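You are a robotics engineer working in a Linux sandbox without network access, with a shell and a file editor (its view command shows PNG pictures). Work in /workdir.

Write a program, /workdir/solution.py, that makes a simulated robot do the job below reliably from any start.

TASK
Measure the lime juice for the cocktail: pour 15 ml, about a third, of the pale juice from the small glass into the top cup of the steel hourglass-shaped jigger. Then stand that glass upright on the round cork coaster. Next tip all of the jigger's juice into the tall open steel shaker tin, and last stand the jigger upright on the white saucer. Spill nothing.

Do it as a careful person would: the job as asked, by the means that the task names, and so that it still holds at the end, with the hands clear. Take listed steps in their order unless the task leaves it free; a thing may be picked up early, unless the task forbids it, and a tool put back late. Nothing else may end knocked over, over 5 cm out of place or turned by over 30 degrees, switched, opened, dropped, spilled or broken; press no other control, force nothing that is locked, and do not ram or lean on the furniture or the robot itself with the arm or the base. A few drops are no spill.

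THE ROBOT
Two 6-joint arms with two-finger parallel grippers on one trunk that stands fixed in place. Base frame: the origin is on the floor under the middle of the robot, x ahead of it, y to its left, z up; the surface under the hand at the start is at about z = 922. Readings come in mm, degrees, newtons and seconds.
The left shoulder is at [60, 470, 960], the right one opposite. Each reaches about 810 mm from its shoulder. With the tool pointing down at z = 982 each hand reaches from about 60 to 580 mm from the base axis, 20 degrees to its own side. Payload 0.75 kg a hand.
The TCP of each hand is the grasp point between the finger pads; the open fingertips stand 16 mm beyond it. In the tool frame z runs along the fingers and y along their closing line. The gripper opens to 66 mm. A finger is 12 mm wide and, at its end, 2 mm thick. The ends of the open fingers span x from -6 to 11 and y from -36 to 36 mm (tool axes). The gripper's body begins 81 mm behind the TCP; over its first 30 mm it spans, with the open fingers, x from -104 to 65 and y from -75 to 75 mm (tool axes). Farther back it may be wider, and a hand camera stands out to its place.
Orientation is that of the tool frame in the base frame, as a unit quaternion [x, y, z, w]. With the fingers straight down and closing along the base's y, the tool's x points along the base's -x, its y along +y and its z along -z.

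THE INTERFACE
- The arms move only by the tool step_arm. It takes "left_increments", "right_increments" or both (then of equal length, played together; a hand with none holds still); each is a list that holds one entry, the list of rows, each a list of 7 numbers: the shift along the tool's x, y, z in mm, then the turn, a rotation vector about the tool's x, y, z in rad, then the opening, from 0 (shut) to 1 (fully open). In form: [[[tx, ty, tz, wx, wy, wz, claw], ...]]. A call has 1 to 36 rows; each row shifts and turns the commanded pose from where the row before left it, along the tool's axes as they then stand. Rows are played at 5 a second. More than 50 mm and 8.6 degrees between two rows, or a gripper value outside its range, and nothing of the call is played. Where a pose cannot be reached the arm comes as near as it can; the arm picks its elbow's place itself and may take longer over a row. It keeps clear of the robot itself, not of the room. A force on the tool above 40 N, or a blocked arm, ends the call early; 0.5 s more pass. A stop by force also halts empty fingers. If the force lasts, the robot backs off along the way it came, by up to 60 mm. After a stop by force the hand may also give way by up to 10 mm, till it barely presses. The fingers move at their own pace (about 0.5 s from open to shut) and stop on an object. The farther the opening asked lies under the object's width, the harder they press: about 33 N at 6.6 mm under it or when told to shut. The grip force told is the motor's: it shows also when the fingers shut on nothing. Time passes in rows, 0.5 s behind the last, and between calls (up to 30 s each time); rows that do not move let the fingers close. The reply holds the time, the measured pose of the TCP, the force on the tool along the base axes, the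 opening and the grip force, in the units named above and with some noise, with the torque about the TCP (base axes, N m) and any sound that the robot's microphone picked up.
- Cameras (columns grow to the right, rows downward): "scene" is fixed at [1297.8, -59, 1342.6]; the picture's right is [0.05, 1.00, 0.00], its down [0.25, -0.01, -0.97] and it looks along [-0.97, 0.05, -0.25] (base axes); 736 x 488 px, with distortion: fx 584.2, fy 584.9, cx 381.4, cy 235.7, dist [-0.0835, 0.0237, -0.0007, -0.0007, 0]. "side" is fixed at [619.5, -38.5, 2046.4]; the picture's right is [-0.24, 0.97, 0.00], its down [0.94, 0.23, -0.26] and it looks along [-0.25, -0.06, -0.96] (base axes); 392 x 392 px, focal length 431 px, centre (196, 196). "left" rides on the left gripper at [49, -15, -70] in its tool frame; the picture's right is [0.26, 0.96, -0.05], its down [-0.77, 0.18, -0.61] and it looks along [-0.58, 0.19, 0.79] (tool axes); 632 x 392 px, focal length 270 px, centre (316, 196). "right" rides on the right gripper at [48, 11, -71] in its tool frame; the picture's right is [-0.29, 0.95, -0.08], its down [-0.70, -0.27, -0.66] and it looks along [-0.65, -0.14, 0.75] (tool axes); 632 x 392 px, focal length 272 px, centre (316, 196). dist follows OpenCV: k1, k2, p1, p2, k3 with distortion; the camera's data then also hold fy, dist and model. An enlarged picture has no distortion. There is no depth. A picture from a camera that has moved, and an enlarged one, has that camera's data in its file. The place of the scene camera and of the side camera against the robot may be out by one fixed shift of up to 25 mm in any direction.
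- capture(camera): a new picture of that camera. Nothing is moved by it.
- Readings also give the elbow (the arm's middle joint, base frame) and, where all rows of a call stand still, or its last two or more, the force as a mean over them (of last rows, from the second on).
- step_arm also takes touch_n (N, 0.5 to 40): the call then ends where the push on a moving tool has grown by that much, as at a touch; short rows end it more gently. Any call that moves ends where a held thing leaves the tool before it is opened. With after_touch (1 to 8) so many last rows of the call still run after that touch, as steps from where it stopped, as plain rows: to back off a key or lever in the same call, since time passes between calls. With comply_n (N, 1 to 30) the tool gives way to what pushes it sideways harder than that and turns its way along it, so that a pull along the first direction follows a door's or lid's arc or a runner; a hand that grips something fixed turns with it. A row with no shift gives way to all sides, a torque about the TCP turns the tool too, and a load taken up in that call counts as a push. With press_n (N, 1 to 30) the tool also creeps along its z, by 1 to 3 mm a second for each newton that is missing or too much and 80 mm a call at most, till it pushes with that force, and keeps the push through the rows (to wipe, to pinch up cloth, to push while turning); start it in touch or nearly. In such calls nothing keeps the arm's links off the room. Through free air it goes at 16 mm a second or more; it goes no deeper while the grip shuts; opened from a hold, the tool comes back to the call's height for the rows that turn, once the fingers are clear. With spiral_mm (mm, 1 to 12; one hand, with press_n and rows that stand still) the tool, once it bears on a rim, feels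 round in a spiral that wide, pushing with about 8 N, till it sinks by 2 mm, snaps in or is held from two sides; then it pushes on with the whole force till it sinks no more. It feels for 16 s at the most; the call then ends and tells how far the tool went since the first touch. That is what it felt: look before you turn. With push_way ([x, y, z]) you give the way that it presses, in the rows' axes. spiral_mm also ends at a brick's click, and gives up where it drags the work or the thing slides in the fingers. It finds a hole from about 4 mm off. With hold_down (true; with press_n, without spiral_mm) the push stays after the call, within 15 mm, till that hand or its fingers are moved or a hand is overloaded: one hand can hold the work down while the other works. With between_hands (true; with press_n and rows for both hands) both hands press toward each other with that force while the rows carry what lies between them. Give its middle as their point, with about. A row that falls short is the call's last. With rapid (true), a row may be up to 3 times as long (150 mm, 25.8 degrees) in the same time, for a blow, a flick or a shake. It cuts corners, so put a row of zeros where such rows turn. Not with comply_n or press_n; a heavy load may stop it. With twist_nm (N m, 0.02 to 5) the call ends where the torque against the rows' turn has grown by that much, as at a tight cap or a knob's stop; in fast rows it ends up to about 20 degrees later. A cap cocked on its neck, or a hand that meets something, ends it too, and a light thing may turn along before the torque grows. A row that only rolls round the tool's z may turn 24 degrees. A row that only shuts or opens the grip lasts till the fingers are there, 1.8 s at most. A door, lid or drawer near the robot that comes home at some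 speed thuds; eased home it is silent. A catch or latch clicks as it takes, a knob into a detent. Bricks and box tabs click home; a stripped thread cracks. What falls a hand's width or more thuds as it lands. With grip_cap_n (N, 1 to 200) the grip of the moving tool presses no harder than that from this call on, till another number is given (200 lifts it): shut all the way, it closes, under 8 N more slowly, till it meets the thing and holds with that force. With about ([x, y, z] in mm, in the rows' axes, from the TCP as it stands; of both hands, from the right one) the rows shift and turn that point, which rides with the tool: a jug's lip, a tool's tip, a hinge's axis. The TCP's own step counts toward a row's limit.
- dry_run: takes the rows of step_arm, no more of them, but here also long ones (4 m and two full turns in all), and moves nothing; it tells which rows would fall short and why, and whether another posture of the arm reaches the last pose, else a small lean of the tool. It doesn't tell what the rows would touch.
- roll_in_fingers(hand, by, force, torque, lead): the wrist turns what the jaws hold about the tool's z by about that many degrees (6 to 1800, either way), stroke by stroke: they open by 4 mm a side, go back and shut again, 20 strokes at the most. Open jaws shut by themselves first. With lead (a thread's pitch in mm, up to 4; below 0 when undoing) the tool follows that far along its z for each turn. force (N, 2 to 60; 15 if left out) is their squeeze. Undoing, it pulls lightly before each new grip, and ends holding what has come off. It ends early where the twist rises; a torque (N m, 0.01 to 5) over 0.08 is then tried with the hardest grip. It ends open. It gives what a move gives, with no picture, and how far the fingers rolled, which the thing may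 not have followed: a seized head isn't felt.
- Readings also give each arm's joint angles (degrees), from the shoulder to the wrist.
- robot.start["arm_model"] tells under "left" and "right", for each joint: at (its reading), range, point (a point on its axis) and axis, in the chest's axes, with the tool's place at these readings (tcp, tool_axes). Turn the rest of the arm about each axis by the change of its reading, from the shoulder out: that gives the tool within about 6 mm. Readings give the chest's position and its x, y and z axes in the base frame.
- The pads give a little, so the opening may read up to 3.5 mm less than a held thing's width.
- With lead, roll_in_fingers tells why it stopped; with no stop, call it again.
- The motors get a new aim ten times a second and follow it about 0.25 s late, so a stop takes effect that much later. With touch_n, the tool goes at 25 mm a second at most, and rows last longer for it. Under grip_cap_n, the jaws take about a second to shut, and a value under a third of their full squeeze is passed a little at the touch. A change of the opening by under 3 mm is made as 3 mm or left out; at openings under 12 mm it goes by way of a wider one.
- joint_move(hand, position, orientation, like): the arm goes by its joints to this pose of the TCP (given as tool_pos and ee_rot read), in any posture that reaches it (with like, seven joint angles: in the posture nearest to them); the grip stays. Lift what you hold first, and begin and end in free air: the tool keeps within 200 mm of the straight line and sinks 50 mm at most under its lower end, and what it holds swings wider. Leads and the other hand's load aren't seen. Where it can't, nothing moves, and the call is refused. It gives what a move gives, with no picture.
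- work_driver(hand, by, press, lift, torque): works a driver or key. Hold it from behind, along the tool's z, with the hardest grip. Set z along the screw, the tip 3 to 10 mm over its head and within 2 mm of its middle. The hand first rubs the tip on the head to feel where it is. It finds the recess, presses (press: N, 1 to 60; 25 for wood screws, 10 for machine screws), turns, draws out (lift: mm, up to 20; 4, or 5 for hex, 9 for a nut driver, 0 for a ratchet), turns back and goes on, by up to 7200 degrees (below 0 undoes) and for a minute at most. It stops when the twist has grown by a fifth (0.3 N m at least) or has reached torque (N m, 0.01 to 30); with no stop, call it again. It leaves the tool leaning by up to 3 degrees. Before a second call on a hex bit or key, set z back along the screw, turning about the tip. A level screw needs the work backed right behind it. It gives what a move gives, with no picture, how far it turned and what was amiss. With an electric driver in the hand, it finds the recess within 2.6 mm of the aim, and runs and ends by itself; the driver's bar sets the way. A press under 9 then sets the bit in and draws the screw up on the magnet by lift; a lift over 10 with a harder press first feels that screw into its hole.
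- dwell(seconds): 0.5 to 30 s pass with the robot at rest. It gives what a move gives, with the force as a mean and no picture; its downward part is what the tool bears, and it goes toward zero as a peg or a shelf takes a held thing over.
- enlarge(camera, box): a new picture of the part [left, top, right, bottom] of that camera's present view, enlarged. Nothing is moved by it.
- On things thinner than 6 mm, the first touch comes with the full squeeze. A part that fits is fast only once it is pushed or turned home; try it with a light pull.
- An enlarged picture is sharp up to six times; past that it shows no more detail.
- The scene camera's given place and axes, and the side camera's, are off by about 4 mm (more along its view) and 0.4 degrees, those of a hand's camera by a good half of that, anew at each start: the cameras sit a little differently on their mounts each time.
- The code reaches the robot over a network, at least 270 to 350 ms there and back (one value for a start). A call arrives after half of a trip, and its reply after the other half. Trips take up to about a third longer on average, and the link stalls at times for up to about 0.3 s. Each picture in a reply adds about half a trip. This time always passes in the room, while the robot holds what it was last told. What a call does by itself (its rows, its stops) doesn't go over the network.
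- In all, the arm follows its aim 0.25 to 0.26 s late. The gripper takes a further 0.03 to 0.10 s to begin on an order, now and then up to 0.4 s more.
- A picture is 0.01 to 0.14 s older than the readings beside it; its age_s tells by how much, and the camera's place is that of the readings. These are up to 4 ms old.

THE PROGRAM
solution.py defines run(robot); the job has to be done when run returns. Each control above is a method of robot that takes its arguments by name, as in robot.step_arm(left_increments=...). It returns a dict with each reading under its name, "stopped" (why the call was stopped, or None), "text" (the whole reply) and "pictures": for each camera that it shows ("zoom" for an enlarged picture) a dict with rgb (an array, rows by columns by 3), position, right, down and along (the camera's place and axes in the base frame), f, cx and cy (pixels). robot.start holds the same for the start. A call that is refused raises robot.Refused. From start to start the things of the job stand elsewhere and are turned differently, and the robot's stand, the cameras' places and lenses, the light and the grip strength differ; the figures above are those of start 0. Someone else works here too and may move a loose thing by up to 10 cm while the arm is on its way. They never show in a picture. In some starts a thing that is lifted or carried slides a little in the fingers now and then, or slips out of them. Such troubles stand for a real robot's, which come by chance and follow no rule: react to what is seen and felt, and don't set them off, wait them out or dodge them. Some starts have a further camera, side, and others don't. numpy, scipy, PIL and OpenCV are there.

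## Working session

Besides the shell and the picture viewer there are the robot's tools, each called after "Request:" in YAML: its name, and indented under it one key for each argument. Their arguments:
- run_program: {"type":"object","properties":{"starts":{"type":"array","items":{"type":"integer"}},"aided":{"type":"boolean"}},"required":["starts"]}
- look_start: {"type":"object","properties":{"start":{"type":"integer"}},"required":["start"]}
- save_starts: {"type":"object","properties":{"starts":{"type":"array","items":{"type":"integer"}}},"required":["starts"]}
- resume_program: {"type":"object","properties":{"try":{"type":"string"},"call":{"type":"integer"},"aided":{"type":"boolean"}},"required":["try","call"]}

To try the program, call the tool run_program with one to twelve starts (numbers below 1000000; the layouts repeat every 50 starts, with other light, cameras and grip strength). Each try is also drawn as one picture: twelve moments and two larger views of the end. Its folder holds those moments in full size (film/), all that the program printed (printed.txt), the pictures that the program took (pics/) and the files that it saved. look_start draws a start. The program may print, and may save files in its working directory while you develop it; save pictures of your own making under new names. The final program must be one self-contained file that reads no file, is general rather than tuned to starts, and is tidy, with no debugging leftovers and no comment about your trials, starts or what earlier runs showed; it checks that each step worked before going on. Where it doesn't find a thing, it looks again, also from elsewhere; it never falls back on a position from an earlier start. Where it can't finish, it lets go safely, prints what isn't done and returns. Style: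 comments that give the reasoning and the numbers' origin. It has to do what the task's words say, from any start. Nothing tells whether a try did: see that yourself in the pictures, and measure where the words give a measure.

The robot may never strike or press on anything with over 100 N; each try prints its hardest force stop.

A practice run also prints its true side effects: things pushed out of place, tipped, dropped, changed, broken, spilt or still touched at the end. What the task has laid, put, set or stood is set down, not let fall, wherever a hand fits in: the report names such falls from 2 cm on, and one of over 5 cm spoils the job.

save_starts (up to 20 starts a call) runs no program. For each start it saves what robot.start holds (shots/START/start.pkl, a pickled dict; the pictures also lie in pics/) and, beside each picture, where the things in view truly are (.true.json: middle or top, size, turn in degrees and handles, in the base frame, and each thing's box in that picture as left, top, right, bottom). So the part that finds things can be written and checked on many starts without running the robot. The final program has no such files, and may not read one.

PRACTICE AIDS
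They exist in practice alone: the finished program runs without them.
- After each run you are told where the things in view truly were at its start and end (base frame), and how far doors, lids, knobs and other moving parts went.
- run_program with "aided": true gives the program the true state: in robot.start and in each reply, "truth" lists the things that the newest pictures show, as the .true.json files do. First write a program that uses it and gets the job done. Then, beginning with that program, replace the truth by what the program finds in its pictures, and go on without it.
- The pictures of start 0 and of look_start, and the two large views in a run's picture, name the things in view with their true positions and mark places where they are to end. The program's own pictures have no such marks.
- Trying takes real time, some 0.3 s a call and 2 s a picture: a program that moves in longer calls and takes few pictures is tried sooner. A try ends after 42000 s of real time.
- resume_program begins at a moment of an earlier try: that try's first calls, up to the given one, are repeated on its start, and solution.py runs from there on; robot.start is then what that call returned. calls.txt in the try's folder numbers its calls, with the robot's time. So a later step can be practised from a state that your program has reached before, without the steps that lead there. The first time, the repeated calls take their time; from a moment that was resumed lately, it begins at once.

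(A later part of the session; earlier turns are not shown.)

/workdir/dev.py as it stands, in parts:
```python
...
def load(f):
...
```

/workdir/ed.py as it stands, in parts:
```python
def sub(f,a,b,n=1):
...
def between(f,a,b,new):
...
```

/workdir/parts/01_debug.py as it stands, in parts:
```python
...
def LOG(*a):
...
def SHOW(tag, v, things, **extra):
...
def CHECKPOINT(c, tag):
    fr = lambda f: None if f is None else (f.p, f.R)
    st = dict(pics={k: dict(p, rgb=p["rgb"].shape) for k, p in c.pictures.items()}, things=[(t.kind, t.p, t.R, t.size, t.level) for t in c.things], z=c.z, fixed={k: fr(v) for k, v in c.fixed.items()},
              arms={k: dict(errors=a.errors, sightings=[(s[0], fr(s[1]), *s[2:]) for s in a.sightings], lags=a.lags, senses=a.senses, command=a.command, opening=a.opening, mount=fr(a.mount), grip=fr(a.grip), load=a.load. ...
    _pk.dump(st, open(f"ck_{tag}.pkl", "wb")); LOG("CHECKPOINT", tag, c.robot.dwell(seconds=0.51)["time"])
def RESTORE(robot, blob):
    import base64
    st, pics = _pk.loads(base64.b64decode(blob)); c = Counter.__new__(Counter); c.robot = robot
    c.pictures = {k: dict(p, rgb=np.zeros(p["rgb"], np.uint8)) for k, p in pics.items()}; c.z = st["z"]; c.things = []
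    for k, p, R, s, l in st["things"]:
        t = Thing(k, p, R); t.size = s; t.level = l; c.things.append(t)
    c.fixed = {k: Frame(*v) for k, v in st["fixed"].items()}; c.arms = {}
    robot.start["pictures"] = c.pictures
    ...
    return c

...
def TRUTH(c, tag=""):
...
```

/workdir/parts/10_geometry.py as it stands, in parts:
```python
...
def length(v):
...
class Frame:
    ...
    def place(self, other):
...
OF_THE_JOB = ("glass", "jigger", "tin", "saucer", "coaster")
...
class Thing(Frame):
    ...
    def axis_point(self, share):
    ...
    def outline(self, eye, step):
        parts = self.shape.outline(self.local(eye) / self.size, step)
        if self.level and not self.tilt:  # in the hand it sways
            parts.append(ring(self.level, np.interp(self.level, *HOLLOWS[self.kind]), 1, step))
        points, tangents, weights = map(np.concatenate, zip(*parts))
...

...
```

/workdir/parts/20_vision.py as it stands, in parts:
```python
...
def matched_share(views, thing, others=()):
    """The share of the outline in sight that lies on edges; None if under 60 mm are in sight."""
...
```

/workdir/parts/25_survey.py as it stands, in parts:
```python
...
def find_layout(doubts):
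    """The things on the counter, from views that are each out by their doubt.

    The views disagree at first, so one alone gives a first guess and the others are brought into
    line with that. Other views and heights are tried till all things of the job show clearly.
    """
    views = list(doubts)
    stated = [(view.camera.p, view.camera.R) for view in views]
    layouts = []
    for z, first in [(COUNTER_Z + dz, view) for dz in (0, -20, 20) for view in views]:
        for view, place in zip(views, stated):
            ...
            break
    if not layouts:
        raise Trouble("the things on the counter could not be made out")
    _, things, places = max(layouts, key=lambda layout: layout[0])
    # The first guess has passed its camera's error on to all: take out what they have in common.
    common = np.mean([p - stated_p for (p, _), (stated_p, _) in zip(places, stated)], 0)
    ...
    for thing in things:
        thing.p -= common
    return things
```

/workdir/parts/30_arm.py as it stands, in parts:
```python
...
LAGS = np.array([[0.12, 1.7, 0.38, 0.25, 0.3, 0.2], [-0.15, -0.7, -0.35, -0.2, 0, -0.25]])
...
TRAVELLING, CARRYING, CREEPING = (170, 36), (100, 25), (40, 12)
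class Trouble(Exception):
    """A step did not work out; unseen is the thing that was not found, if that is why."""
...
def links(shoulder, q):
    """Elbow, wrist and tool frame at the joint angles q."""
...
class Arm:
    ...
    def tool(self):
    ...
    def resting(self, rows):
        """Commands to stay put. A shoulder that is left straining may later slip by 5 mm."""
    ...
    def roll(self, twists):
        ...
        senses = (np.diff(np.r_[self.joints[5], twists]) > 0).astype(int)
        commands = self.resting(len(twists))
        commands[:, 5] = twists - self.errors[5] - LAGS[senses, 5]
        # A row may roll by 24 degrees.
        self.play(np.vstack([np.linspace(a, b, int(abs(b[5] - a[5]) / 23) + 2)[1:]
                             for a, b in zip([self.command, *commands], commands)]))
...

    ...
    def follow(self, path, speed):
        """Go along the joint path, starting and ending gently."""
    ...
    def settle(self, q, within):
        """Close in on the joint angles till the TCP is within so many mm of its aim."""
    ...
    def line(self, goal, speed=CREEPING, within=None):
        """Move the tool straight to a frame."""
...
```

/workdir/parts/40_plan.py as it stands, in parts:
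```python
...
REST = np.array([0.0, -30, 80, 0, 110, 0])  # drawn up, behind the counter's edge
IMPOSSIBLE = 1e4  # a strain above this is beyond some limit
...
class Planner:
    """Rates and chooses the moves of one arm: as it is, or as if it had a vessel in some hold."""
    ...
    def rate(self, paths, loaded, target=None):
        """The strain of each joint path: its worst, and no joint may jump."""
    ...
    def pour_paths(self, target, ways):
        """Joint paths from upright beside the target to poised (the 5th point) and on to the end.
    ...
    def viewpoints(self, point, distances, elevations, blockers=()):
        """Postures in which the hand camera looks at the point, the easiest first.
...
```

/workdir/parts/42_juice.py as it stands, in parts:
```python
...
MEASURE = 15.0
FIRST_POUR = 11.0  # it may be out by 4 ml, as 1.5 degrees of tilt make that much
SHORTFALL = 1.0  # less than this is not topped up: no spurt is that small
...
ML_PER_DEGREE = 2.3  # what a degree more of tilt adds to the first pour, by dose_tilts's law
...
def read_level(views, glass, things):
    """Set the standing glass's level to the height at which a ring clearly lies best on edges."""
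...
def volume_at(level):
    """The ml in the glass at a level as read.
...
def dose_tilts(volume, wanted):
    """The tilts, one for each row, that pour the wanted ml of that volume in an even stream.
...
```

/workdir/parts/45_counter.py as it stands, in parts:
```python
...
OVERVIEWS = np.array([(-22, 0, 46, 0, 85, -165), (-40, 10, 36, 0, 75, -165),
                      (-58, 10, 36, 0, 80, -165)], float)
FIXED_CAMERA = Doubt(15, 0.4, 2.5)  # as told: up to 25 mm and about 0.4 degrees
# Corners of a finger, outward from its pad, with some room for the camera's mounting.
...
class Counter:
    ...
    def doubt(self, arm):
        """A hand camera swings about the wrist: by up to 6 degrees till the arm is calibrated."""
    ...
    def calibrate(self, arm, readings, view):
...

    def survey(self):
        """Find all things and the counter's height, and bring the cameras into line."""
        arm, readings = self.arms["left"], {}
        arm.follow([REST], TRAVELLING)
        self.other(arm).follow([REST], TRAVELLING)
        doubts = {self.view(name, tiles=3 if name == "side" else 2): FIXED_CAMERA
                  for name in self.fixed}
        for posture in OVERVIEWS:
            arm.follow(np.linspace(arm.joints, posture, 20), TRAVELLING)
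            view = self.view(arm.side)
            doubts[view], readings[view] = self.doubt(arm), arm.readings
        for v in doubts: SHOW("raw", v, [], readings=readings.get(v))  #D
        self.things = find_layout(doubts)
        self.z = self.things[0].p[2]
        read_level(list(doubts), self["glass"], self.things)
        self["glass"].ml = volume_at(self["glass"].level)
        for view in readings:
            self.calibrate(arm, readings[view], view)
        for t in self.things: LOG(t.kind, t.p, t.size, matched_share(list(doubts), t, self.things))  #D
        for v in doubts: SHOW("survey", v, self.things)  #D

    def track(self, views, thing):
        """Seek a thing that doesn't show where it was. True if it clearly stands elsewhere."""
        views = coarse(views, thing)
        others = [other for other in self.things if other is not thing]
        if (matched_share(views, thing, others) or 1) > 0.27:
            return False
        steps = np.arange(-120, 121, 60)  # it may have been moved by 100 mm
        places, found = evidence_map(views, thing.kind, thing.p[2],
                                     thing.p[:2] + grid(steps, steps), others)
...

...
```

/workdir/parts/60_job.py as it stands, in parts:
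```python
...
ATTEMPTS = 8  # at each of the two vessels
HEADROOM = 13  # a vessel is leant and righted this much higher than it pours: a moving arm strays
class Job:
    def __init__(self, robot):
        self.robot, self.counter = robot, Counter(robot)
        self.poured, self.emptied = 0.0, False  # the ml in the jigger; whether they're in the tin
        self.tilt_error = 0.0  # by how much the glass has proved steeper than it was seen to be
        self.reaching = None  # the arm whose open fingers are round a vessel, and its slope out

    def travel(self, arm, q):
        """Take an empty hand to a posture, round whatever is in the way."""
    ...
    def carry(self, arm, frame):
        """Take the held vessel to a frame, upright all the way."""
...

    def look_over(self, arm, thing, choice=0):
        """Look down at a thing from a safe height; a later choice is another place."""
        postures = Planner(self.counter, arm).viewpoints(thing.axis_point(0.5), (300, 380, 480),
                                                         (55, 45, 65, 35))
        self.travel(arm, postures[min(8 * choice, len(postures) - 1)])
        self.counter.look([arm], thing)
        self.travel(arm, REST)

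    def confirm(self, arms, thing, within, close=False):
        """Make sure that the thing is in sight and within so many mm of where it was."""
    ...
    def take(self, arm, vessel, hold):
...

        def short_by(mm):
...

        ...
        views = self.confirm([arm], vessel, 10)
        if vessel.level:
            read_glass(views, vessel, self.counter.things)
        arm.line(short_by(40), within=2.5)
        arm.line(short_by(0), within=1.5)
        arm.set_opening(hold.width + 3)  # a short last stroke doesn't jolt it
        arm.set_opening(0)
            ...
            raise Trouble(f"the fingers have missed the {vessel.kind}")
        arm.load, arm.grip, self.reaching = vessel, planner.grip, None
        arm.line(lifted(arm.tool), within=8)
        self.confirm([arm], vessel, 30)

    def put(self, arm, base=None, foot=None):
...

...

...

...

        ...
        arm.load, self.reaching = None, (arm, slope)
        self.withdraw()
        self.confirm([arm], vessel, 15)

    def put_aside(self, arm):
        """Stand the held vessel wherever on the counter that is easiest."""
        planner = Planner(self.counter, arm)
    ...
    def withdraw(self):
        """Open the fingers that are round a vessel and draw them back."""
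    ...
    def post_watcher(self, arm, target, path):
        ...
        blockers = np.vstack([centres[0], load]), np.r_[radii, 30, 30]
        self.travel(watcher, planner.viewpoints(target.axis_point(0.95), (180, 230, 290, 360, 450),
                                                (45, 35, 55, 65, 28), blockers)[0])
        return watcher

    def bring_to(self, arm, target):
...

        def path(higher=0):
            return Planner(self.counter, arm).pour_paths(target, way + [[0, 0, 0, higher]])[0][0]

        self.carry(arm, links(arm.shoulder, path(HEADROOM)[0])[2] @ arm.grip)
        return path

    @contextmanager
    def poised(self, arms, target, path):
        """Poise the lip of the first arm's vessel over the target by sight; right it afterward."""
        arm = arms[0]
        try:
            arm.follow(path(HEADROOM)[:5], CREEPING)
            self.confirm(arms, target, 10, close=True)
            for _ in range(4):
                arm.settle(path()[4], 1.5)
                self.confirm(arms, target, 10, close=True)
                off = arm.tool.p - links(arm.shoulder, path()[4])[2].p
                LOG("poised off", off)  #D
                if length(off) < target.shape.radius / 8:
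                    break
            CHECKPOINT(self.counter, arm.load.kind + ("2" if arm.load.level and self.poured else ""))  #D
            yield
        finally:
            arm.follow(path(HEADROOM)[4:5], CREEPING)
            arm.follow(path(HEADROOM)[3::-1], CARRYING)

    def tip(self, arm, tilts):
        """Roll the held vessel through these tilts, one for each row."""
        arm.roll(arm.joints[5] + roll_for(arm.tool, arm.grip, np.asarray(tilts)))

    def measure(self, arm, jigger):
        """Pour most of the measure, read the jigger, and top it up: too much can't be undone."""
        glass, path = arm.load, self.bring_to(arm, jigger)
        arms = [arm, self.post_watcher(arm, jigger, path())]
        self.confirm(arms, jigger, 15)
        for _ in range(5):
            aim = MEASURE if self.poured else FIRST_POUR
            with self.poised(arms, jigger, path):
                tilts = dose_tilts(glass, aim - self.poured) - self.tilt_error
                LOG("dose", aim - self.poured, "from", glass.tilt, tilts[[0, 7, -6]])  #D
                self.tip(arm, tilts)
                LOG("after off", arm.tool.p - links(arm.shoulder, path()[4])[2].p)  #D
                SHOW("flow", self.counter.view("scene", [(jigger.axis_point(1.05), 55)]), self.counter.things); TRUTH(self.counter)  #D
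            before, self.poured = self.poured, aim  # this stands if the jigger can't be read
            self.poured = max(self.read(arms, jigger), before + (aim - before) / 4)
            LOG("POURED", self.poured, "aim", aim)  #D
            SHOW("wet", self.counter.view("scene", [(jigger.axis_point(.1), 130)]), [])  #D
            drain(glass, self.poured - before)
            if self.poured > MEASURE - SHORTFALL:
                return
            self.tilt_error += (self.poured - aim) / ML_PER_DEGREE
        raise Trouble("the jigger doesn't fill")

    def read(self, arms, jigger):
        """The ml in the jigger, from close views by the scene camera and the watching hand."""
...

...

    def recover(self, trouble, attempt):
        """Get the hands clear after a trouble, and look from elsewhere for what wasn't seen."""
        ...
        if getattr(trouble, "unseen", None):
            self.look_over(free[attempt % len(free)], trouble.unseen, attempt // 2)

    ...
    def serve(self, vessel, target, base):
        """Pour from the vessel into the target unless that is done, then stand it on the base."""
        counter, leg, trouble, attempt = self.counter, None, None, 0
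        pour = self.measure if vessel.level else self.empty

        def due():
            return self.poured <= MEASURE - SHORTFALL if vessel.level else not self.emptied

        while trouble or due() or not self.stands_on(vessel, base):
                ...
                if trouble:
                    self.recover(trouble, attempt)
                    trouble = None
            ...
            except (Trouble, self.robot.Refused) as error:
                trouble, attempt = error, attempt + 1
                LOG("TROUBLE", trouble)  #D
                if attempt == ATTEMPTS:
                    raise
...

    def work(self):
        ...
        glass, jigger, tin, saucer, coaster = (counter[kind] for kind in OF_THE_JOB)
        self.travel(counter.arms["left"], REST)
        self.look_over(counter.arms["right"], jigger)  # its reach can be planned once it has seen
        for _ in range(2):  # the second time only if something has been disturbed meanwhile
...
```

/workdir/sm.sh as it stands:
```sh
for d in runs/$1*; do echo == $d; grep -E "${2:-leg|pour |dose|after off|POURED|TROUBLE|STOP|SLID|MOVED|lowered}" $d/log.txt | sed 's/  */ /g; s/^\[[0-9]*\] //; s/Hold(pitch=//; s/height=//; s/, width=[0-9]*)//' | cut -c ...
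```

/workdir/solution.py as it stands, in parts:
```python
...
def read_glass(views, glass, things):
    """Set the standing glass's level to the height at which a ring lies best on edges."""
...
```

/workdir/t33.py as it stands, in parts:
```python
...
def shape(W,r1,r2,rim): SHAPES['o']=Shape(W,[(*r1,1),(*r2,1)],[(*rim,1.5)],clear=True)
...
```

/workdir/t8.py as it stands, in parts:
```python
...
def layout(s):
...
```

```bash
cd /workdir && cat > e1.py <<'EOF'
from ed import *
sub('30_arm.py','''        commands = self.resting(len(twists))
        commands[:, 5] = twists - self.errors[5] - LAGS[senses, 5]
        # A row may roll by 24 degrees.
''','''        commands = self.resting(1 + len(twists))
        commands[1:, 5] = twists - self.errors[5] - LAGS[senses, 5]
        # A row that does nothing else may roll by 24 degrees.
''')
J='60_job.py'
sub(J,'''        self.poured, self.emptied = 0.0, False  # the ml in the jigger; whether they're in the tin
''','''        self.poured = self.unread = 0.0  # the ml seen in the jigger, and those meant to run since
        self.stirred = self.emptied = False  # whether the juice has been moved, and is in the tin
''')
sub(J,'''        self.reaching = None  # the arm whose open fingers are round a vessel, and its slope out
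''','''        self.reaching = None  # the arm whose open fingers are round a vessel, and its slope out
        self.setbacks = 0  # with the present vessel
''')
sub(J,'''    def look_over(self, arm, thing, choice=0):
        """Look down at a thing from a safe height; a later choice is another place."""
        postures = Planner(self.counter, arm).viewpoints(thing.axis_point(0.5), (300, 380, 480),
                                                         (55, 45, 65, 35))
        self.travel(arm, postures[min(8 * choice, len(postures) - 1)])
''','''    def go_and_see(self, arm, postures):
        """Take the easiest of the postures to look from, and after each setback another."""
        self.travel(arm, postures[min(4 * self.setbacks, len(postures) - 1)])

    def look_over(self, arm, thing):
        """Look down at a thing from a safe height."""
        self.go_and_see(arm, Planner(self.counter, arm).viewpoints(
            thing.axis_point(0.5), (300, 380, 480), (55, 45, 65, 35)))
''')
sub(J,'''        if vessel.level:
            read_glass(views, vessel, self.counter.things)
        arm.line(short_by(40), within=2.5)
        arm.line(short_by(0), within=1.5)
''','''        if not self.stirred:  # once moved, the juice shows some 3 mm higher
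            read_level(views, vessel, self.counter.things)
            vessel.ml, self.stirred = volume_at(vessel.level), True
        arm.line(short_by(40), within=2.5)
        arm.line(short_by(hold.width / 25), within=1.5)  # the fingers draw a wide vessel in a bit
''')
sub(J,'''        self.withdraw()
        self.confirm([arm], vessel, 15)
''','''        self.withdraw()
        views = self.confirm([arm], vessel, 15)
        if vessel.kind == "glass":
            read_level(views, vessel, self.counter.things)
''')
sub(J,'''        arm.load, arm.grip, self.reaching = vessel, planner.grip, None
''','''        arm.load, arm.grip, self.reaching = vessel, planner.grip, None
        vessel.level = None  # in the hand it sways
''')
sub('10_geometry.py','''        if self.level and not self.tilt:  # in the hand it sways
''','''        if self.level:
''')
sub(J,'''        self.travel(watcher, planner.viewpoints(target.axis_point(0.95), (180, 230, 290, 360, 450),
                                                (45, 35, 55, 65, 28), blockers)[0])
''','''        self.go_and_see(watcher, planner.viewpoints(
            target.axis_point(0.95), (180, 230, 290, 360, 450), (50, 42, 58, 66, 34, 26), blockers))
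''')
between(J,'''        def path(higher=0):''','''    def tip(''','''        def path(higher=0):
            planner = Planner(self.counter, arm)
            paths, _ = planner.pour_paths(target, way + [[0, 0, 0, higher]])
            if planner.rate(paths, True, target)[0] > IMPOSSIBLE:
                raise Trouble(f"the way over the {target.kind} is no longer free")
            return paths[0]

        self.carry(arm, links(arm.shoulder, path(HEADROOM)[0])[2] @ arm.grip)
        return path

    @contextmanager
    def poised(self, arms, target, path):
        """Poise the lip of the first arm's vessel over the target by sight; right it afterward."""
        arm, approach = arms[0], path(HEADROOM)[:5]
        try:
            arm.follow(approach, CREEPING)
            self.confirm(arms, target, 10, close=True)
            for _ in range(4):
                arm.settle(path()[4], 1.5)
                self.confirm(arms, target, 10, close=True)
                off = arm.tool.p - links(arm.shoulder, path()[4])[2].p
                LOG("poised off", off)  #D
                if length(off) < target.shape.radius / 8:
                    break
            if length(off) > target.shape.radius / 3:
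                raise Trouble(f"the {arm.load.kind} won't keep still over the {target.kind}")
            CHECKPOINT(self.counter, arm.load.kind + ("2" if arm.load.ml and self.poured else ""))  #D
            yield
        finally:
            arm.follow(approach[4:], CREEPING)
            arm.follow(approach[3::-1], CARRYING)

''')
between(J,'''        for _ in range(5):
            aim = MEASURE''','''    def read(''','''        for _ in range(5):
            if not self.unread:
                wanted = (MEASURE if self.poured else FIRST_POUR) - self.poured
                with self.poised(arms, jigger, path):
                    LOG("dose", wanted, "of", glass.ml, "from", glass.tilt, (dose_tilts(glass.ml, wanted) - self.tilt_error)[[0, 7, -6]])  #D
                    self.unread = wanted
                    self.tip(arm, dose_tilts(glass.ml, wanted) - self.tilt_error)
                    SHOW("flow", self.counter.view("scene", [(jigger.axis_point(1.05), 55)]), self.counter.things); TRUTH(self.counter)  #D
            ran = max(self.read(arms, jigger) - self.poured, self.unread / 4)
            self.tilt_error += (ran - self.unread) / ML_PER_DEGREE
            self.poured, self.unread, glass.ml = self.poured + ran, 0, glass.ml - ran
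            LOG("POURED", self.poured)  #D
            SHOW("wet", self.counter.view("scene", [(jigger.axis_point(.1), 130)]), [])  #D
            if self.poured > MEASURE - SHORTFALL:
                return
        raise Trouble("the jigger doesn't fill")

''')
sub(J,'def recover(self, trouble, attempt):','def recover(self, trouble):')
sub(J,'self.look_over(free[attempt % len(free)], trouble.unseen, attempt // 2)','self.look_over(free[self.setbacks % len(free)], trouble.unseen)')
sub(J,'''        counter, leg, trouble, attempt = self.counter, None, None, 0
        pour = self.measure if vessel.level else self.empty

        def due():
            return self.poured <= MEASURE - SHORTFALL if vessel.level else not self.emptied
''','''        counter, leg, trouble, self.setbacks = self.counter, None, None, 0
        pour = self.measure if vessel.kind == "glass" else self.empty

        def due():
            return self.poured <= MEASURE - SHORTFALL if pour == self.measure else not self.emptied
''')
sub(J,'self.recover(trouble, attempt)','self.recover(trouble)')
sub(J,'trouble, attempt = error, attempt + 1','trouble, self.setbacks = error, self.setbacks + 1')
sub(J,'if attempt == ATTEMPTS:','if self.setbacks == ATTEMPTS:')
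sub(J,'''        self.travel(counter.arms["left"], REST)
        self.look_over''','''        self.look_over''')
C='45_counter.py'
between(C,'''    def survey(''','''    def track(''','''    def survey(self):
        """Find all things and the counter's height, and bring the cameras into line."""
        for arm in self.arms.values():
            arm.follow([REST], TRAVELLING)
        hand_views = {}
        # The right hand looks too if some thing of the job doesn't show clearly without it.
        for arm, postures in zip(self.arms.values(), (OVERVIEWS, OVERVIEWS * MIRRORED)):
            for posture in postures:
                arm.follow(np.linspace(arm.joints, posture, 20), TRAVELLING)
                hand_views[self.view(arm.side)] = arm, arm.readings
            arm.follow(np.vstack([np.linspace(arm.joints, postures[0], 20),
                                  np.linspace(postures[0], REST, 20)]), TRAVELLING)
            doubts = {self.view(name, tiles=3 if name == "side" else 2): FIXED_CAMERA
                      for name in self.fixed}
            doubts.update({view: self.doubt(some) for view, (some, _) in hand_views.items()})
            self.things, clear = find_layout(doubts)
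            if clear == len(OF_THE_JOB):
                break
        for kind in set(OF_THE_JOB) - {thing.kind for thing in self.things}:
            raise Trouble(f"the {kind} could not be found")
        self.z, glass = self.things[0].p[2], self["glass"]
        read_level(list(doubts), glass, self.things)
        glass.ml = volume_at(glass.level)
        for view, (arm, readings) in hand_views.items():
            self.calibrate(arm, readings, view)
        for t in self.things: LOG(t.kind, t.p, t.size, matched_share(list(doubts), t, self.things))  #D
        for v in doubts: SHOW("survey", v, self.things)  #D

''')
sub(C,'''FIXED_CAMERA = ''','''MIRRORED = (-1, 1, 1, -1, 1, -1)  # turns the one arm's posture into the other's
FIXED_CAMERA = ''')
S='25_survey.py'
sub(S,'''    if not layouts:
        raise Trouble("the things on the counter could not be made out")
    _, things, places = max(layouts, key=lambda layout: layout[0])
''','''    (clear, _), things, places = max(layouts, key=lambda layout: layout[0])
''')
sub(S,'    layouts = []\n','    layouts = [((0, 0), [], stated)]\n')
sub(S,'''        thing.p -= common
    return things''','''        thing.p -= common
    return things, clear''')
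sub(S,'''    """The things on the counter, from views that are each out by their doubt.

    The views disagree at first, so one alone gives a first guess and the others are brought into
    line with that. Other views and heights are tried till all things of the job show clearly.
''','''    """The things on the counter, and how many of the job's show clearly.

    Each view is out by its doubt, so one alone gives a first guess and the others are brought into
    line with that. Other views and heights are tried till all things of the job show clearly.
''')
D='01_debug.py'
sub(D,'t.size, t.level) for t in c.things]','t.size, (t.level, t.ml)) for t in c.things]')
sub(D,'t.level = l;','t.level, t.ml = l;')
EOF
python3 e1.py && python3 build.py && grep -h "layout (" runs/0[23]*/log.txt | sed 's/^\[[0-9]*\] //' | cut -c1-12 | sort | uniq -c; cat t8.py; python3 - <<'EOF'
import pickle,glob
print([int(f.split('/')[1]) for f in sorted(glob.glob('shots/*/start.pkl')) if 'side' not in pickle.load(open(f,'rb'))['pictures']], len(glob.glob('shots/*/start.pkl')))
EOF
```

```text
1813 lines
     10 layout (np.i
from dev import *
import dev
def LOG(*a): print('   ',*[f"{x:.1f}" if isinstance(x, (float, np.floating)) else tuple(x) if isinstance(x,tuple) else x for x in a[1:]],end='')
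dev.LOG=LOG
class Fake:
    def __init__(s,k): s.start=pickle.load(open(f'shots/{k}/start.pkl','rb'))
def layout(s):
    T=truth(s)
    if not T: return None
    F=[Thing(k,p) for k,p in pickle.load(open(f'shots/{s}/found.pkl','rb'))]
    for t in T:
        if t.kind!='martini glass':
            F=[f for f in F if f.kind!=t.kind]+[t]
    return F
def put(arm,q):
    t=arm.stated_tool(q); arm.reply=dict(arm.reply,**{arm.side+'_tool_pos':t.p,arm.side+'_ee_rot':Rotation.from_matrix(t.R).as_quat()})
if __name__=='__main__':
  for s in eval(sys.argv[1]):
    F=layout(s)
    if not F: continue
    c=Counter(Fake(s)); c.things=F; c.z=c['glass'].p[2]
    for a in c.arms.values(): put(a,REST)
    for v,t,b in (('glass','jigger','coaster'),('jigger','tin','saucer')):
        t0=time.time(); target=c[t]; print(s,end='')
        try:
            for _ in range(4):
                leg=next_leg(c,c[v],target,c[b])
                if leg.pours: print('',Planner(c,leg.arm,c[v],leg.hold).best_pour(target)[1],end=''); target=None
                c[v].p=c[b].p+6*Z if leg.foot is None else leg.foot
                if leg.foot is None and target is None: break
        except Trouble as e: print(' TROUBLE',e,end=''); c[v].p=c[b].p+6*Z
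        print(f' {time.time()-t0:.0f}s',flush=True)
[] 40
```

Request:
run_program:
  starts: [54,55,56,57]

```text
start 54: the program ran to its end; ended at 372 s after 193 calls; force stops 0; side effects: none; picture: runs/034_start54/film.png
truly, at the start (base frame, mm): lime juice glass middle [360.0, -156.0, 955.0], turned -156.0 degrees; jigger middle [418.0, -80.0, 980.0], turned 130.0 degrees; coaster top [424.0, 80.0, 925.0], turned 117.0 degrees; shaker tin middle [562.0, -212.0, 1002.0], turned 83.0 degrees; salt saucer top [598.0, -76.0, 925.0], turned 99.0 degrees; bottle pourer middle [481.0, -406.0, 1292.0], turned -128.0 degrees; mezcal bottle middle [481.0, -406.0, 1094.0], turned -128.0 degrees; garnish board middle [442.0, 414.0, 942.0], turned 90.0 degrees; orange liqueur bottle middle [434.0, -285.0, 1028.0], turned 129.0 degrees; egg middle [492.0, 398.0, 955.0], turned -47.0 degrees; lime middle [447.0, 618.0, 942.0], turned 119.0 degrees; bottle cap middle [412.0, 257.0, 931.0], turned 102.0 degrees; lime wheel middle [562.0, 521.0, 937.0], turned 113.0 degrees; terracotta dish middle [560.0, 359.0, 955.0], turned 88.0 degrees; martini glass middle [516.0, 210.0, 1002.0], turned 54.0 degrees; salt cup middle [575.0, 618.0, 944.0], turned 57.0 degrees
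truly, at the end (base frame, mm): lime juice glass middle [426.0, 82.0, 961.0], turned -159.0 degrees; jigger middle [601.0, -77.0, 986.0], turned 93.0 degrees; coaster top [425.0, 80.0, 925.0], turned 117.0 degrees; shaker tin middle [562.0, -212.0, 1002.0], turned 83.0 degrees; salt saucer top [598.0, -76.0, 925.0], turned 99.0 degrees; bottle pourer middle [481.0, -406.0, 1292.0], turned -128.0 degrees; mezcal bottle middle [481.0, -406.0, 1094.0], turned -128.0 degrees; orange liqueur bottle middle [434.0, -285.0, 1028.0], turned 129.0 degrees; garnish board middle [442.0, 414.0, 942.0], turned 90.0 degrees; egg middle [492.0, 398.0, 955.0], turned -47.0 degrees; lime middle [447.0, 618.0, 942.0], turned 119.0 degrees; bottle cap middle [412.0, 257.0, 931.0], turned 102.0 degrees; terracotta dish middle [560.0, 359.0, 955.0], turned 88.0 degrees; lime wheel middle [562.0, 521.0, 937.0], turned 113.0 degrees; martini glass middle [516.0, 210.0, 1002.0], turned 54.0 degrees; ice cube middle [433.0, -809.0, 1008.0], turned 149.0 degrees
Done, with 14.1 ml.

start 55: the program ran to its end; ended at 382 s after 191 calls; force stops 0; side effects: none; picture: runs/034_start55/film.png
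truly, at the start (base frame, mm): lime juice glass middle [302.0, -210.0, 953.0], turned -83.0 degrees; jigger middle [485.0, -103.0, 978.0], turned 115.0 degrees; coaster top [336.0, -60.0, 923.0], turned 90.0 degrees; shaker tin middle [445.0, -276.0, 1000.0], turned 38.0 degrees; salt saucer top [646.0, -230.0, 923.0], turned 50.0 degrees; orange liqueur bottle middle [378.0, -407.0, 1026.0], turned 71.0 degrees; bottle pourer middle [492.0, -549.0, 1289.0], turned 127.0 degrees; mezcal bottle middle [492.0, -549.0, 1092.0], turned 127.0 degrees; lime middle [437.0, 520.0, 940.0], turned 115.0 degrees; lime middle [434.0, 601.0, 940.0], turned -175.0 degrees; garnish board middle [405.0, 286.0, 940.0], turned 99.0 degrees; lime wheel middle [507.0, 410.0, 935.0], turned 122.0 degrees; egg middle [457.0, 278.0, 952.0], turned -40.0 degrees; salt cup middle [544.0, 514.0, 942.0], turned 28.0 degrees; lime wheel middle [564.0, 417.0, 935.0], turned 97.0 degrees; bottle stopper middle [560.0, 610.0, 933.0], turned 85.0 degrees
truly, at the end (base frame, mm): lime juice glass middle [336.0, -57.0, 959.0], turned -83.0 degrees; jigger middle [649.0, -232.0, 984.0], turned 76.0 degrees; coaster top [337.0, -60.0, 923.0], turned 90.0 degrees; shaker tin middle [445.0, -276.0, 1000.0], turned 38.0 degrees; salt saucer top [646.0, -230.0, 923.0], turned 50.0 degrees; bottle pourer middle [492.0, -549.0, 1289.0], turned 127.0 degrees; orange liqueur bottle middle [378.0, -407.0, 1026.0], turned 71.0 degrees; mezcal bottle middle [492.0, -549.0, 1092.0], turned 127.0 degrees; lime middle [437.0, 520.0, 940.0], turned 115.0 degrees; lime middle [434.0, 601.0, 940.0], turned -175.0 degrees; garnish board middle [405.0, 286.0, 940.0], turned 99.0 degrees; lime wheel middle [507.0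, 410.0, 935.0], turned 122.0 degrees; egg middle [457.0, 278.0, 952.0], turned -40.0 degrees; salt cup middle [544.0, 514.0, 942.0], turned 28.0 degrees; lime wheel middle [564.0, 417.0, 935.0], turned 97.0 degrees
Done, with 15.4 ml.

start 56: the program ran to its end; ended at 456 s after 241 calls; force stops 0; side effects: none; picture: runs/034_start56/film.png
truly, at the start (base frame, mm): 
truly, at the end (base frame, mm): 
Not done: measure 15 ml (the jigger got 19).

start 57: the program ran to its end; ended at 378 s after 197 calls; force stops 0; side effects: none; picture: runs/034_start57/film.png
truly, at the start (base frame, mm): lime juice glass middle [332.0, -114.0, 962.0], turned 89.0 degrees; jigger middle [437.0, -42.0, 987.0], turned -42.0 degrees; coaster top [372.0, 133.0, 932.0], turned -141.0 degrees; shaker tin middle [544.0, -196.0, 1009.0], turned -167.0 degrees; salt saucer top [646.0, -44.0, 933.0], turned -141.0 degrees; garnish board middle [355.0, 455.0, 950.0], turned 94.0 degrees; egg middle [407.0, 443.0, 962.0], turned -61.0 degrees; orange liqueur bottle middle [421.0, -322.0, 1035.0], turned 128.0 degrees; terracotta dish middle [476.0, 407.0, 962.0], turned 92.0 degrees; lime wheel middle [468.0, 568.0, 944.0], turned 117.0 degrees; martini glass middle [466.0, 290.0, 1009.0], turned 72.0 degrees; lime middle [383.0, 671.0, 950.0], turned 122.0 degrees; cutting board middle [523.0, 475.0, 934.0], turned 93.0 degrees; lime wheel middle [526.0, 570.0, 944.0], turned 92.0 degrees; mezcal bottle middle [572.0, -318.0, 1101.0], turned 143.0 degrees; bottle pourer middle [572.0, -318.0, 1299.0], turned 143.0 degrees
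truly, at the end (base frame, mm): lime juice glass middle [371.0, 136.0, 968.0], turned 121.0 degrees; jigger middle [647.0, -35.0, 994.0], turned -47.0 degrees; coaster top [372.0, 133.0, 932.0], turned -141.0 degrees; shaker tin middle [544.0, -196.0, 1009.0], turned -167.0 degrees; salt saucer top [646.0, -44.0, 933.0], turned -141.0 degrees; garnish board middle [355.0, 455.0, 950.0], turned 94.0 degrees; egg middle [407.0, 443.0, 962.0], turned -61.0 degrees; orange liqueur bottle middle [421.0, -322.0, 1035.0], turned 128.0 degrees; bottle pourer middle [572.0, -318.0, 1299.0], turned 143.0 degrees; martini glass middle [466.0, 290.0, 1009.0], turned 72.0 degrees; terracotta dish middle [476.0, 407.0, 962.0], turned 92.0 degrees; lime wheel middle [468.0, 568.0, 944.0], turned 117.0 degrees; lime middle [383.0, 671.0, 950.0], turned 122.0 degrees; mezcal bottle middle [572.0, -318.0, 1101.0], turned 143.0 degrees; cutting board middle [523.0, 475.0, 934.0], turned 93.0 degrees; bottle cap middle [379.0, 221.0, 938.0], turned 46.0 degrees
Done, with 16.3 ml.
```

```bash
cd /workdir && ls runs | tail -4; bash sm.sh 034 "leg|dose|POURED|TROUBLE|STOP|SLID|MOVED|lowered"
```

```text
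034_start54
034_start55
034_start56
034_start57
== runs/034_start54
leg glass 1.88 (0, 1) right 42, 42 take 0.30 pour 1.43 put 0.15 [419.4 88. 926.7]
load 3 [0.3 0.3 3.8] 0.00 SLID
dose 11.00 of 52.34 from 51.58 [56.1 64.2 66.6]
POURED 9.97
dose 5.03 of 42.37 from 55.76 [60.6 68.8 68.8]
POURED 14.14
lowered [ 3.3 2.4 -0.7] 1.17
leg jigger 3.56 (0, 1) right 28, 74 take 0.20 pour 3.05 put 0.31 [592.7 -69.4 926.7]
load 3 [ 2.4 0.4 -2.5] 0.00 SLID
load 3 [-0.5 -0.2 -0.3] 1.64 SLID
lowered [ 4.9 -1.7 -1.7] 1.82
== runs/034_start55
leg glass 1.82 (0, 1) right 50, 42 take 0.29 pour 1.50 put 0.03 [337.7 -57.5 920. ]
load 3 [-1. 0.4 2.3] 0.00 SLID
dose 11.00 of 52.34 from 51.52 [56.1 64.2 66.6]
POURED 10.11
dose 4.89 of 42.23 from 55.80 [61.4 67.6 69.1]
POURED 15.36
lowered [0.5 3.3 1.1] 1.14
leg jigger 6.63 (0, 1) right 40, 74 take 0.43 pour 2.62 put 3.58 [ 651. -229.6 920. ]
load 3 [-2.1 -0.2 0.1] 2.53 SLID
load 3 [ 0.3 -0.1 -1.3] -1.88 SLID
load 3 [ 2.6 0.4 -0.8] 0.00 SLID
lowered [ 2.2 -2.2 -2.2] 1.20
== runs/034_start56
leg glass 2.53 (0, 1) left 42, 42 take 0.67 pour 1.69 put 0.16 [335.9 134.7 920.4]
track bottle cap 0.22 found 50.43 [-12. -3. 0.] MOVED
load 3 [ 2.9 -0.2 3.7] 0.00 SLID
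dose 11.00 of 52.34 from 51.82 [56.1 64.2 66.6]
POURED 7.33
dose 7.67 of 45.01 from 54.26 [61.1 69.5 70.2]
POURED 19.42
load 3 [-1.9 -0.6 1.5] 0.00 SLID
load 3 [ 1.7 0.5 -1.4] 0.00 SLID
lowered [ 2.1 -2.9 0.4] 1.46
leg jigger 7.64 (0, 11) right 40, 74 take 0.14 pour 1.44 put 0.09 [484.3 10.8 914.4]
track bottle cap 0.19 found 57.80 [15. 3. 0.] MOVED
load 3 [-2.4 -0.2 -2.2] 3.36 SLID
load 3 [ 2. 0. -0.6] 0.00 SLID
load 3 [ 1.6 0.1 -0.5] 0.00 SLID
load 3 [-0.1 -0.3 1.2] 1.97 SLID
load 3 [-1.8 0.8 1.3] 0.00 SLID
lowered [0.9 0.2 0.1] 0.73
leg jigger 0.97 (0, 1) left 16, 74 take 0.25 pour inf put 0.72 [598.8 -15.8 920.4]
load 3 [ 1.2 -0.5 -1.9] -1.87 SLID
lowered [ 0.1 -2.4 0.8] 0.61
== runs/034_start57
leg glass 2.03 (0, 1) right 42, 42 take 0.30 pour 1.69 put 0.04 [364.9 140.2 934. ]
load 3 [ 0.1 -1. 1.3] 0.00 SLID
dose 11.00 of 52.34 from 51.79 [56.1 64.2 66.6]
POURED 9.14
dose 5.86 of 43.20 from 55.28 [61. 69.4 69.4]
POURED 16.35
load 3 [-1.2 -0.9 0.7] 0.00 SLID
lowered [1.3 3. 0.7] 1.27
leg jigger 3.41 (0, 1) right 16, 74 take 0.25 pour 1.44 put 1.72 [640.2 -36.4 934. ]
load 3 [-3.2 -0.4 -0.6] 0.00 SLID
load 3 [-1.4 -1. 2.5] -3.21 SLID
load 3 [ 1.9 -0.3 0.9] 0.00 SLID
load 3 [ 0.5 -0.7 1.6] -0.97 SLID
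load 3 [ 0.9 1. -1.4] 2.68 SLID
load 3 [-0.2 1. -1.8] 3.32 SLID
lowered [1.9 5.2 0.9] 1.92
```

View /workdir/runs/034_start56/film.png

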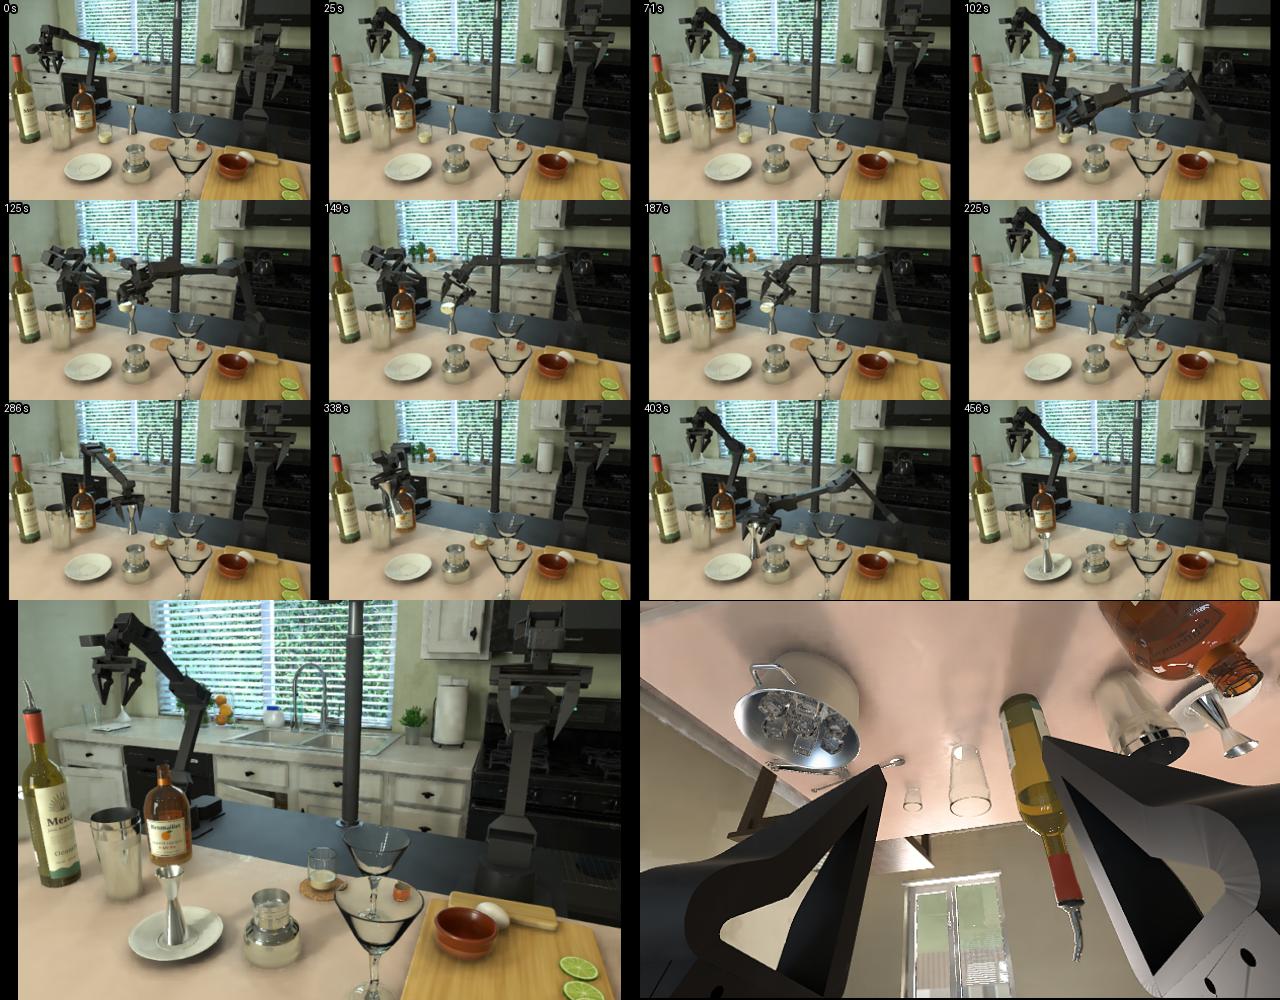

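```bash
cd /workdir && grep -E "glass level|jigger step|grip .*tilt 5|dose|POURED|poised" runs/034_start56/log.txt | cut -c1-160; grep -B1 -A1 -E " n(1[3-9]|2[0-9]) .* w 5" runs/034_start56/moves.txt | cut -c1-170 | sed -n 1,30p; cat t25.py
```

```text
[50] glass level 30.80 peak 177.13
[65] glass level 31.20 peak 90.05
[72]   grip [-1.1  0.1 46.8] [  0. -42.] tilt 51.77 [0.4 0.3 0.4 0.4]
[74]   grip [-1.3 -0.  47.1] [  0. -42.] tilt 51.82 [0.4 0.3 0.4 0.4]
[75] poised off [-0.5 -0.4 -0.5]
[75] dose 11.00 of 52.34 from 51.82 [56.1 64.2 66.6]
[77]   jigger step 0.10 7.33 seen from 3.39
[77] POURED 7.33
[79]   grip [-0.6  0.2 46.9] [  0.  -43.9] tilt 53.20 [0.4 0.3 0.4 0.4]
[81]   grip [-0.7  0.3 46.9] [  0.  -43.9] tilt 54.26 [0.4 0.3 0.3 0.4]
[82] poised off [ 0.3 -0.2 -0. ]
[82] dose 7.67 of 45.01 from 54.26 [61.1 69.5 70.2]
[84]   jigger step 0.18 19.42 seen from 3.39
[84] POURED 19.42
[91] glass level 23.80 peak 166.13
[119] poised off [-0.6  0.1 -0.2]
t124 r n21 tcp [ 384.3 -131.5 1172.8] q [ 25.  20.  63.  65.  98. 100.] lag [-0.3  0.4  0.  -0.6  0.4 -0. ] F [-14.6, -9.0, -7.4] w 65.9 0.0  
t134 l n27 tcp [ 330.   -20.3 1083.9] q [-67.  16.  72.  17.  56.  50.] lag [ 0.3  3.1 -0.4  0.   0.4 -0.1] F [9.9, -22.1, 5.4] w 58.1 32.8  
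t140 l n5 tcp [ 327.6  -19.8 1072.6] q [-67.  16.  75.  18.  53.  48.] lag [ 0.2  3.  -0.4 -0.   0.6 -0. ] F [10.6, -22.0, 5.3] w 58.1 32.5  
t149 l n18 tcp [ 327.1  -18.9 1071.1] q [-67.  16.  75.  18.  53.  60.] lag [ 0.2  1.4 -0.1  0.1  0.4  0.6] F [-3.6, 8.8, -6.4] w 58.1 32.6  
t152 l n9 tcp [ 332.6  -14.7 1087.1] q [-66.  16.  72.  17.  56.  50.] lag [-0.   2.9  0.4  0.2  0.2  0.3] F [-0.2, -0.8, -10.7] w 58.1 32.9  
t156 l n15 tcp [ 369.6  -10.3 1093.4] q [-45.  25.  61. -41.  70.  64.] lag [-0.   0.7 -0.   1.   0.2 -0.2] F [-14.6, 13.3, -8.6] w 58.1 32.8  
t168 l n28 tcp [ 328.2  -19.  1087.2] q [-68.  15.  73.  21.  55.  48.] lag [ 0.3  3.  -0.3 -0.1  0.5  0.1] F [10.0, -22.6, 5.7] w 58.1 32.4  
t174 l n6 tcp [ 327.3  -21.2 1072.3] q [-69.  16.  75.  24.  53.  44.] lag [ 0.3  0.5 -0.3 -0.1  0.3  0.4] F [0.8, -2.4, 5.5] w 57.8 33.3  
--
t178 l n4 tcp [ 327.3  -20.4 1074.5] q [-69.  16.  75.  23.  54.  45.] lag [ 0.4  3.1  0.  -0.7  0.4  0.6] F [0.1, 0.3, -10.0] w 57.8 32.2  
t187 l n15 tcp [ 327.2  -20.  1075.3] q [-69.  16.  75.  24.  53.  58.] lag [ 0.2  1.5  0.3 -0.   0.2  0.4] F [-1.8, 2.7, -3.5] w 57.8 32.8  
t191 l n10 tcp [ 329.3  -17.5 1085.2] q [-68.  16.  73.  20.  55.  48.] lag [-0.   3.   0.4  0.1  0.1  0.5] F [-0.1, -1.9, -9.9] w 57.8 32.3  
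t194 l n15 tcp [ 366.1  -11.5 1097.2] q [-45.  25.  62. -41.  69.  64.] lag [-0.1  0.6  0.2  0.7  0.  -0.2] F [-10.9, 9.4, -4.8] w 57.8 32.6  
t205 r n21 tcp [ 260.2 -479.  1262.8] q [ -0. -31.  80.   0. 110.  -3.] lag [ 0.6  1.  -0.5 -0.3 -0.1  0.5] F [8.3, 0.4, 13.0] w 65.9 0.1  
t211 l n24 tcp [ 325.9  141.9 1004.8] q [-62. -10. 125.  46.  27. -66.] lag [ 0.3  2.1 -0.2  0.3 -0.1 -0.4] F [9.1, -13.5, -1.5] w 57.8 32.3  
t217 l n8 tcp [332.7 136.8 974.1] q [-61.  -5. 125.  53.  23. -72.] lag [ 0.   0.3 -0.2  0.7  0.1 -0.6] F [-1.5, -1.2, 6.1] w 57.8 33.0  
"t25.py RUNS: unrolled far wall of the jigger in each read view"
from dev import *
ims=[];tags=[]
for r in sys.argv[1:]:
  for f in sorted(glob.glob(f'runs/{r}*/v*_read.pkl')):
    view=load(f); jigger=view.D['jigger']; z=np.arange(82,121,.2)
    if length(view.camera.p-jigger.p)>600: continue
    c=view.project(jigger.axis_point(.93)); s=view.f/length(view.camera.p-jigger.axis_point(.93))*27
    M=np.array([[s/110,0,c[0]-s],[0,s/110,c[1]-s]]); ims.append(cv2.warpAffine(view.rgb[...,::-1],M,(220,220),flags=cv2.WARP_INVERSE_MAP|1)); tags.append(f[5:8])
mont('pics/m.jpg',ims,8,220,tags)
```

```bash
cd /workdir && python3 t25.py 034; for d in runs/034*; do grep -E "glass level|jigger step|grip .*tilt 5" $d/log.txt | cut -c1-100; echo; done
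```

```text
[51] glass level 30.60 peak 197.58
[63] glass level 31.20 peak 145.99
[70]   grip [-2.4  0.6 44.8] [ -0. -42.] tilt 50.68 [0.3 0.6 0.3 0.6]
[72]   grip [-2.7  0.9 44.9] [ -0. -42.] tilt 51.58 [0.2 0.6 0.3 0.4]
[75]   jigger step 0.23 9.97 seen from 3.36
[77]   grip [-2.5  0.4 44.9] [ -0. -42.] tilt 55.44 [0.3 0.6 0.2 0.4]
[79]   grip [-2.8  0.7 44.9] [ -0. -42.] tilt 55.76 [0.2 0.6 0.2 0.3]
[82]   jigger step 0.21 14.14 seen from 3.36
[87] glass level 25.60 peak 130.62

[50] glass level 31.00 peak 165.90
[61] glass level 31.20 peak 135.31
[67]   grip [-2.5  0.1 43.5] [ -0. -50.] tilt 51.52 [0.4 0.5 0.4 0.3]
[70]   grip [-2.8  0.2 43.8] [ -0. -50.] tilt 51.52 [0.4 0.5 0.4 0.3]
[72]   jigger step 0.21 10.11 seen from 4.46
[74]   grip [-2.8 -0.1 43.3] [ -0. -50.] tilt 55.88 [0.4 0.5 0.3 0.3]
[77]   grip [-2.9  0.2 43.7] [ -0. -50.] tilt 55.80 [0.4 0.5 0.3 0.3]
[80]   jigger step 0.18 15.36 seen from 4.46
[84] glass level 25.40 peak 154.67

[50] glass level 30.80 peak 177.13
[65] glass level 31.20 peak 90.05
[72]   grip [-1.1  0.1 46.8] [  0. -42.] tilt 51.77 [0.4 0.3 0.4 0.4]
[74]   grip [-1.3 -0.  47.1] [  0. -42.] tilt 51.82 [0.4 0.3 0.4 0.4]
[77]   jigger step 0.10 7.33 seen from 3.39
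[79]   grip [-0.6  0.2 46.9] [  0.  -43.9] tilt 53.20 [0.4 0.3 0.4 0.4]
[81]   grip [-0.7  0.3 46.9] [  0.  -43.9] tilt 54.26 [0.4 0.3 0.3 0.4]
[84]   jigger step 0.18 19.42 seen from 3.39
[91] glass level 23.80 peak 166.13

[49] glass level 31.20 peak 106.16
[62] glass level 31.40 peak 66.62
[69]   grip [-0.8  0.5 43.1] [ -0. -42.] tilt 51.78 [0.3 0.4 0.2 0.4]
[71]   grip [-0.8  0.4 43.3] [ -0. -42.] tilt 51.79 [0.3 0.4 0.3 0.3]
[73]   jigger step 0.23 9.14 seen from 3.39
[76]   grip [-0.8  0.  42.7] [ -0. -42.] tilt 55.44 [0.3 0.4 0.3 0.4]
[78]   grip [-1.2  0.2 42.6] [ -0. -42.] tilt 55.28 [0.3 0.4 0.3 0.3]
[81]   jigger step 0.25 16.35 seen from 3.39
[86] glass level 25.40 peak 87.60
```

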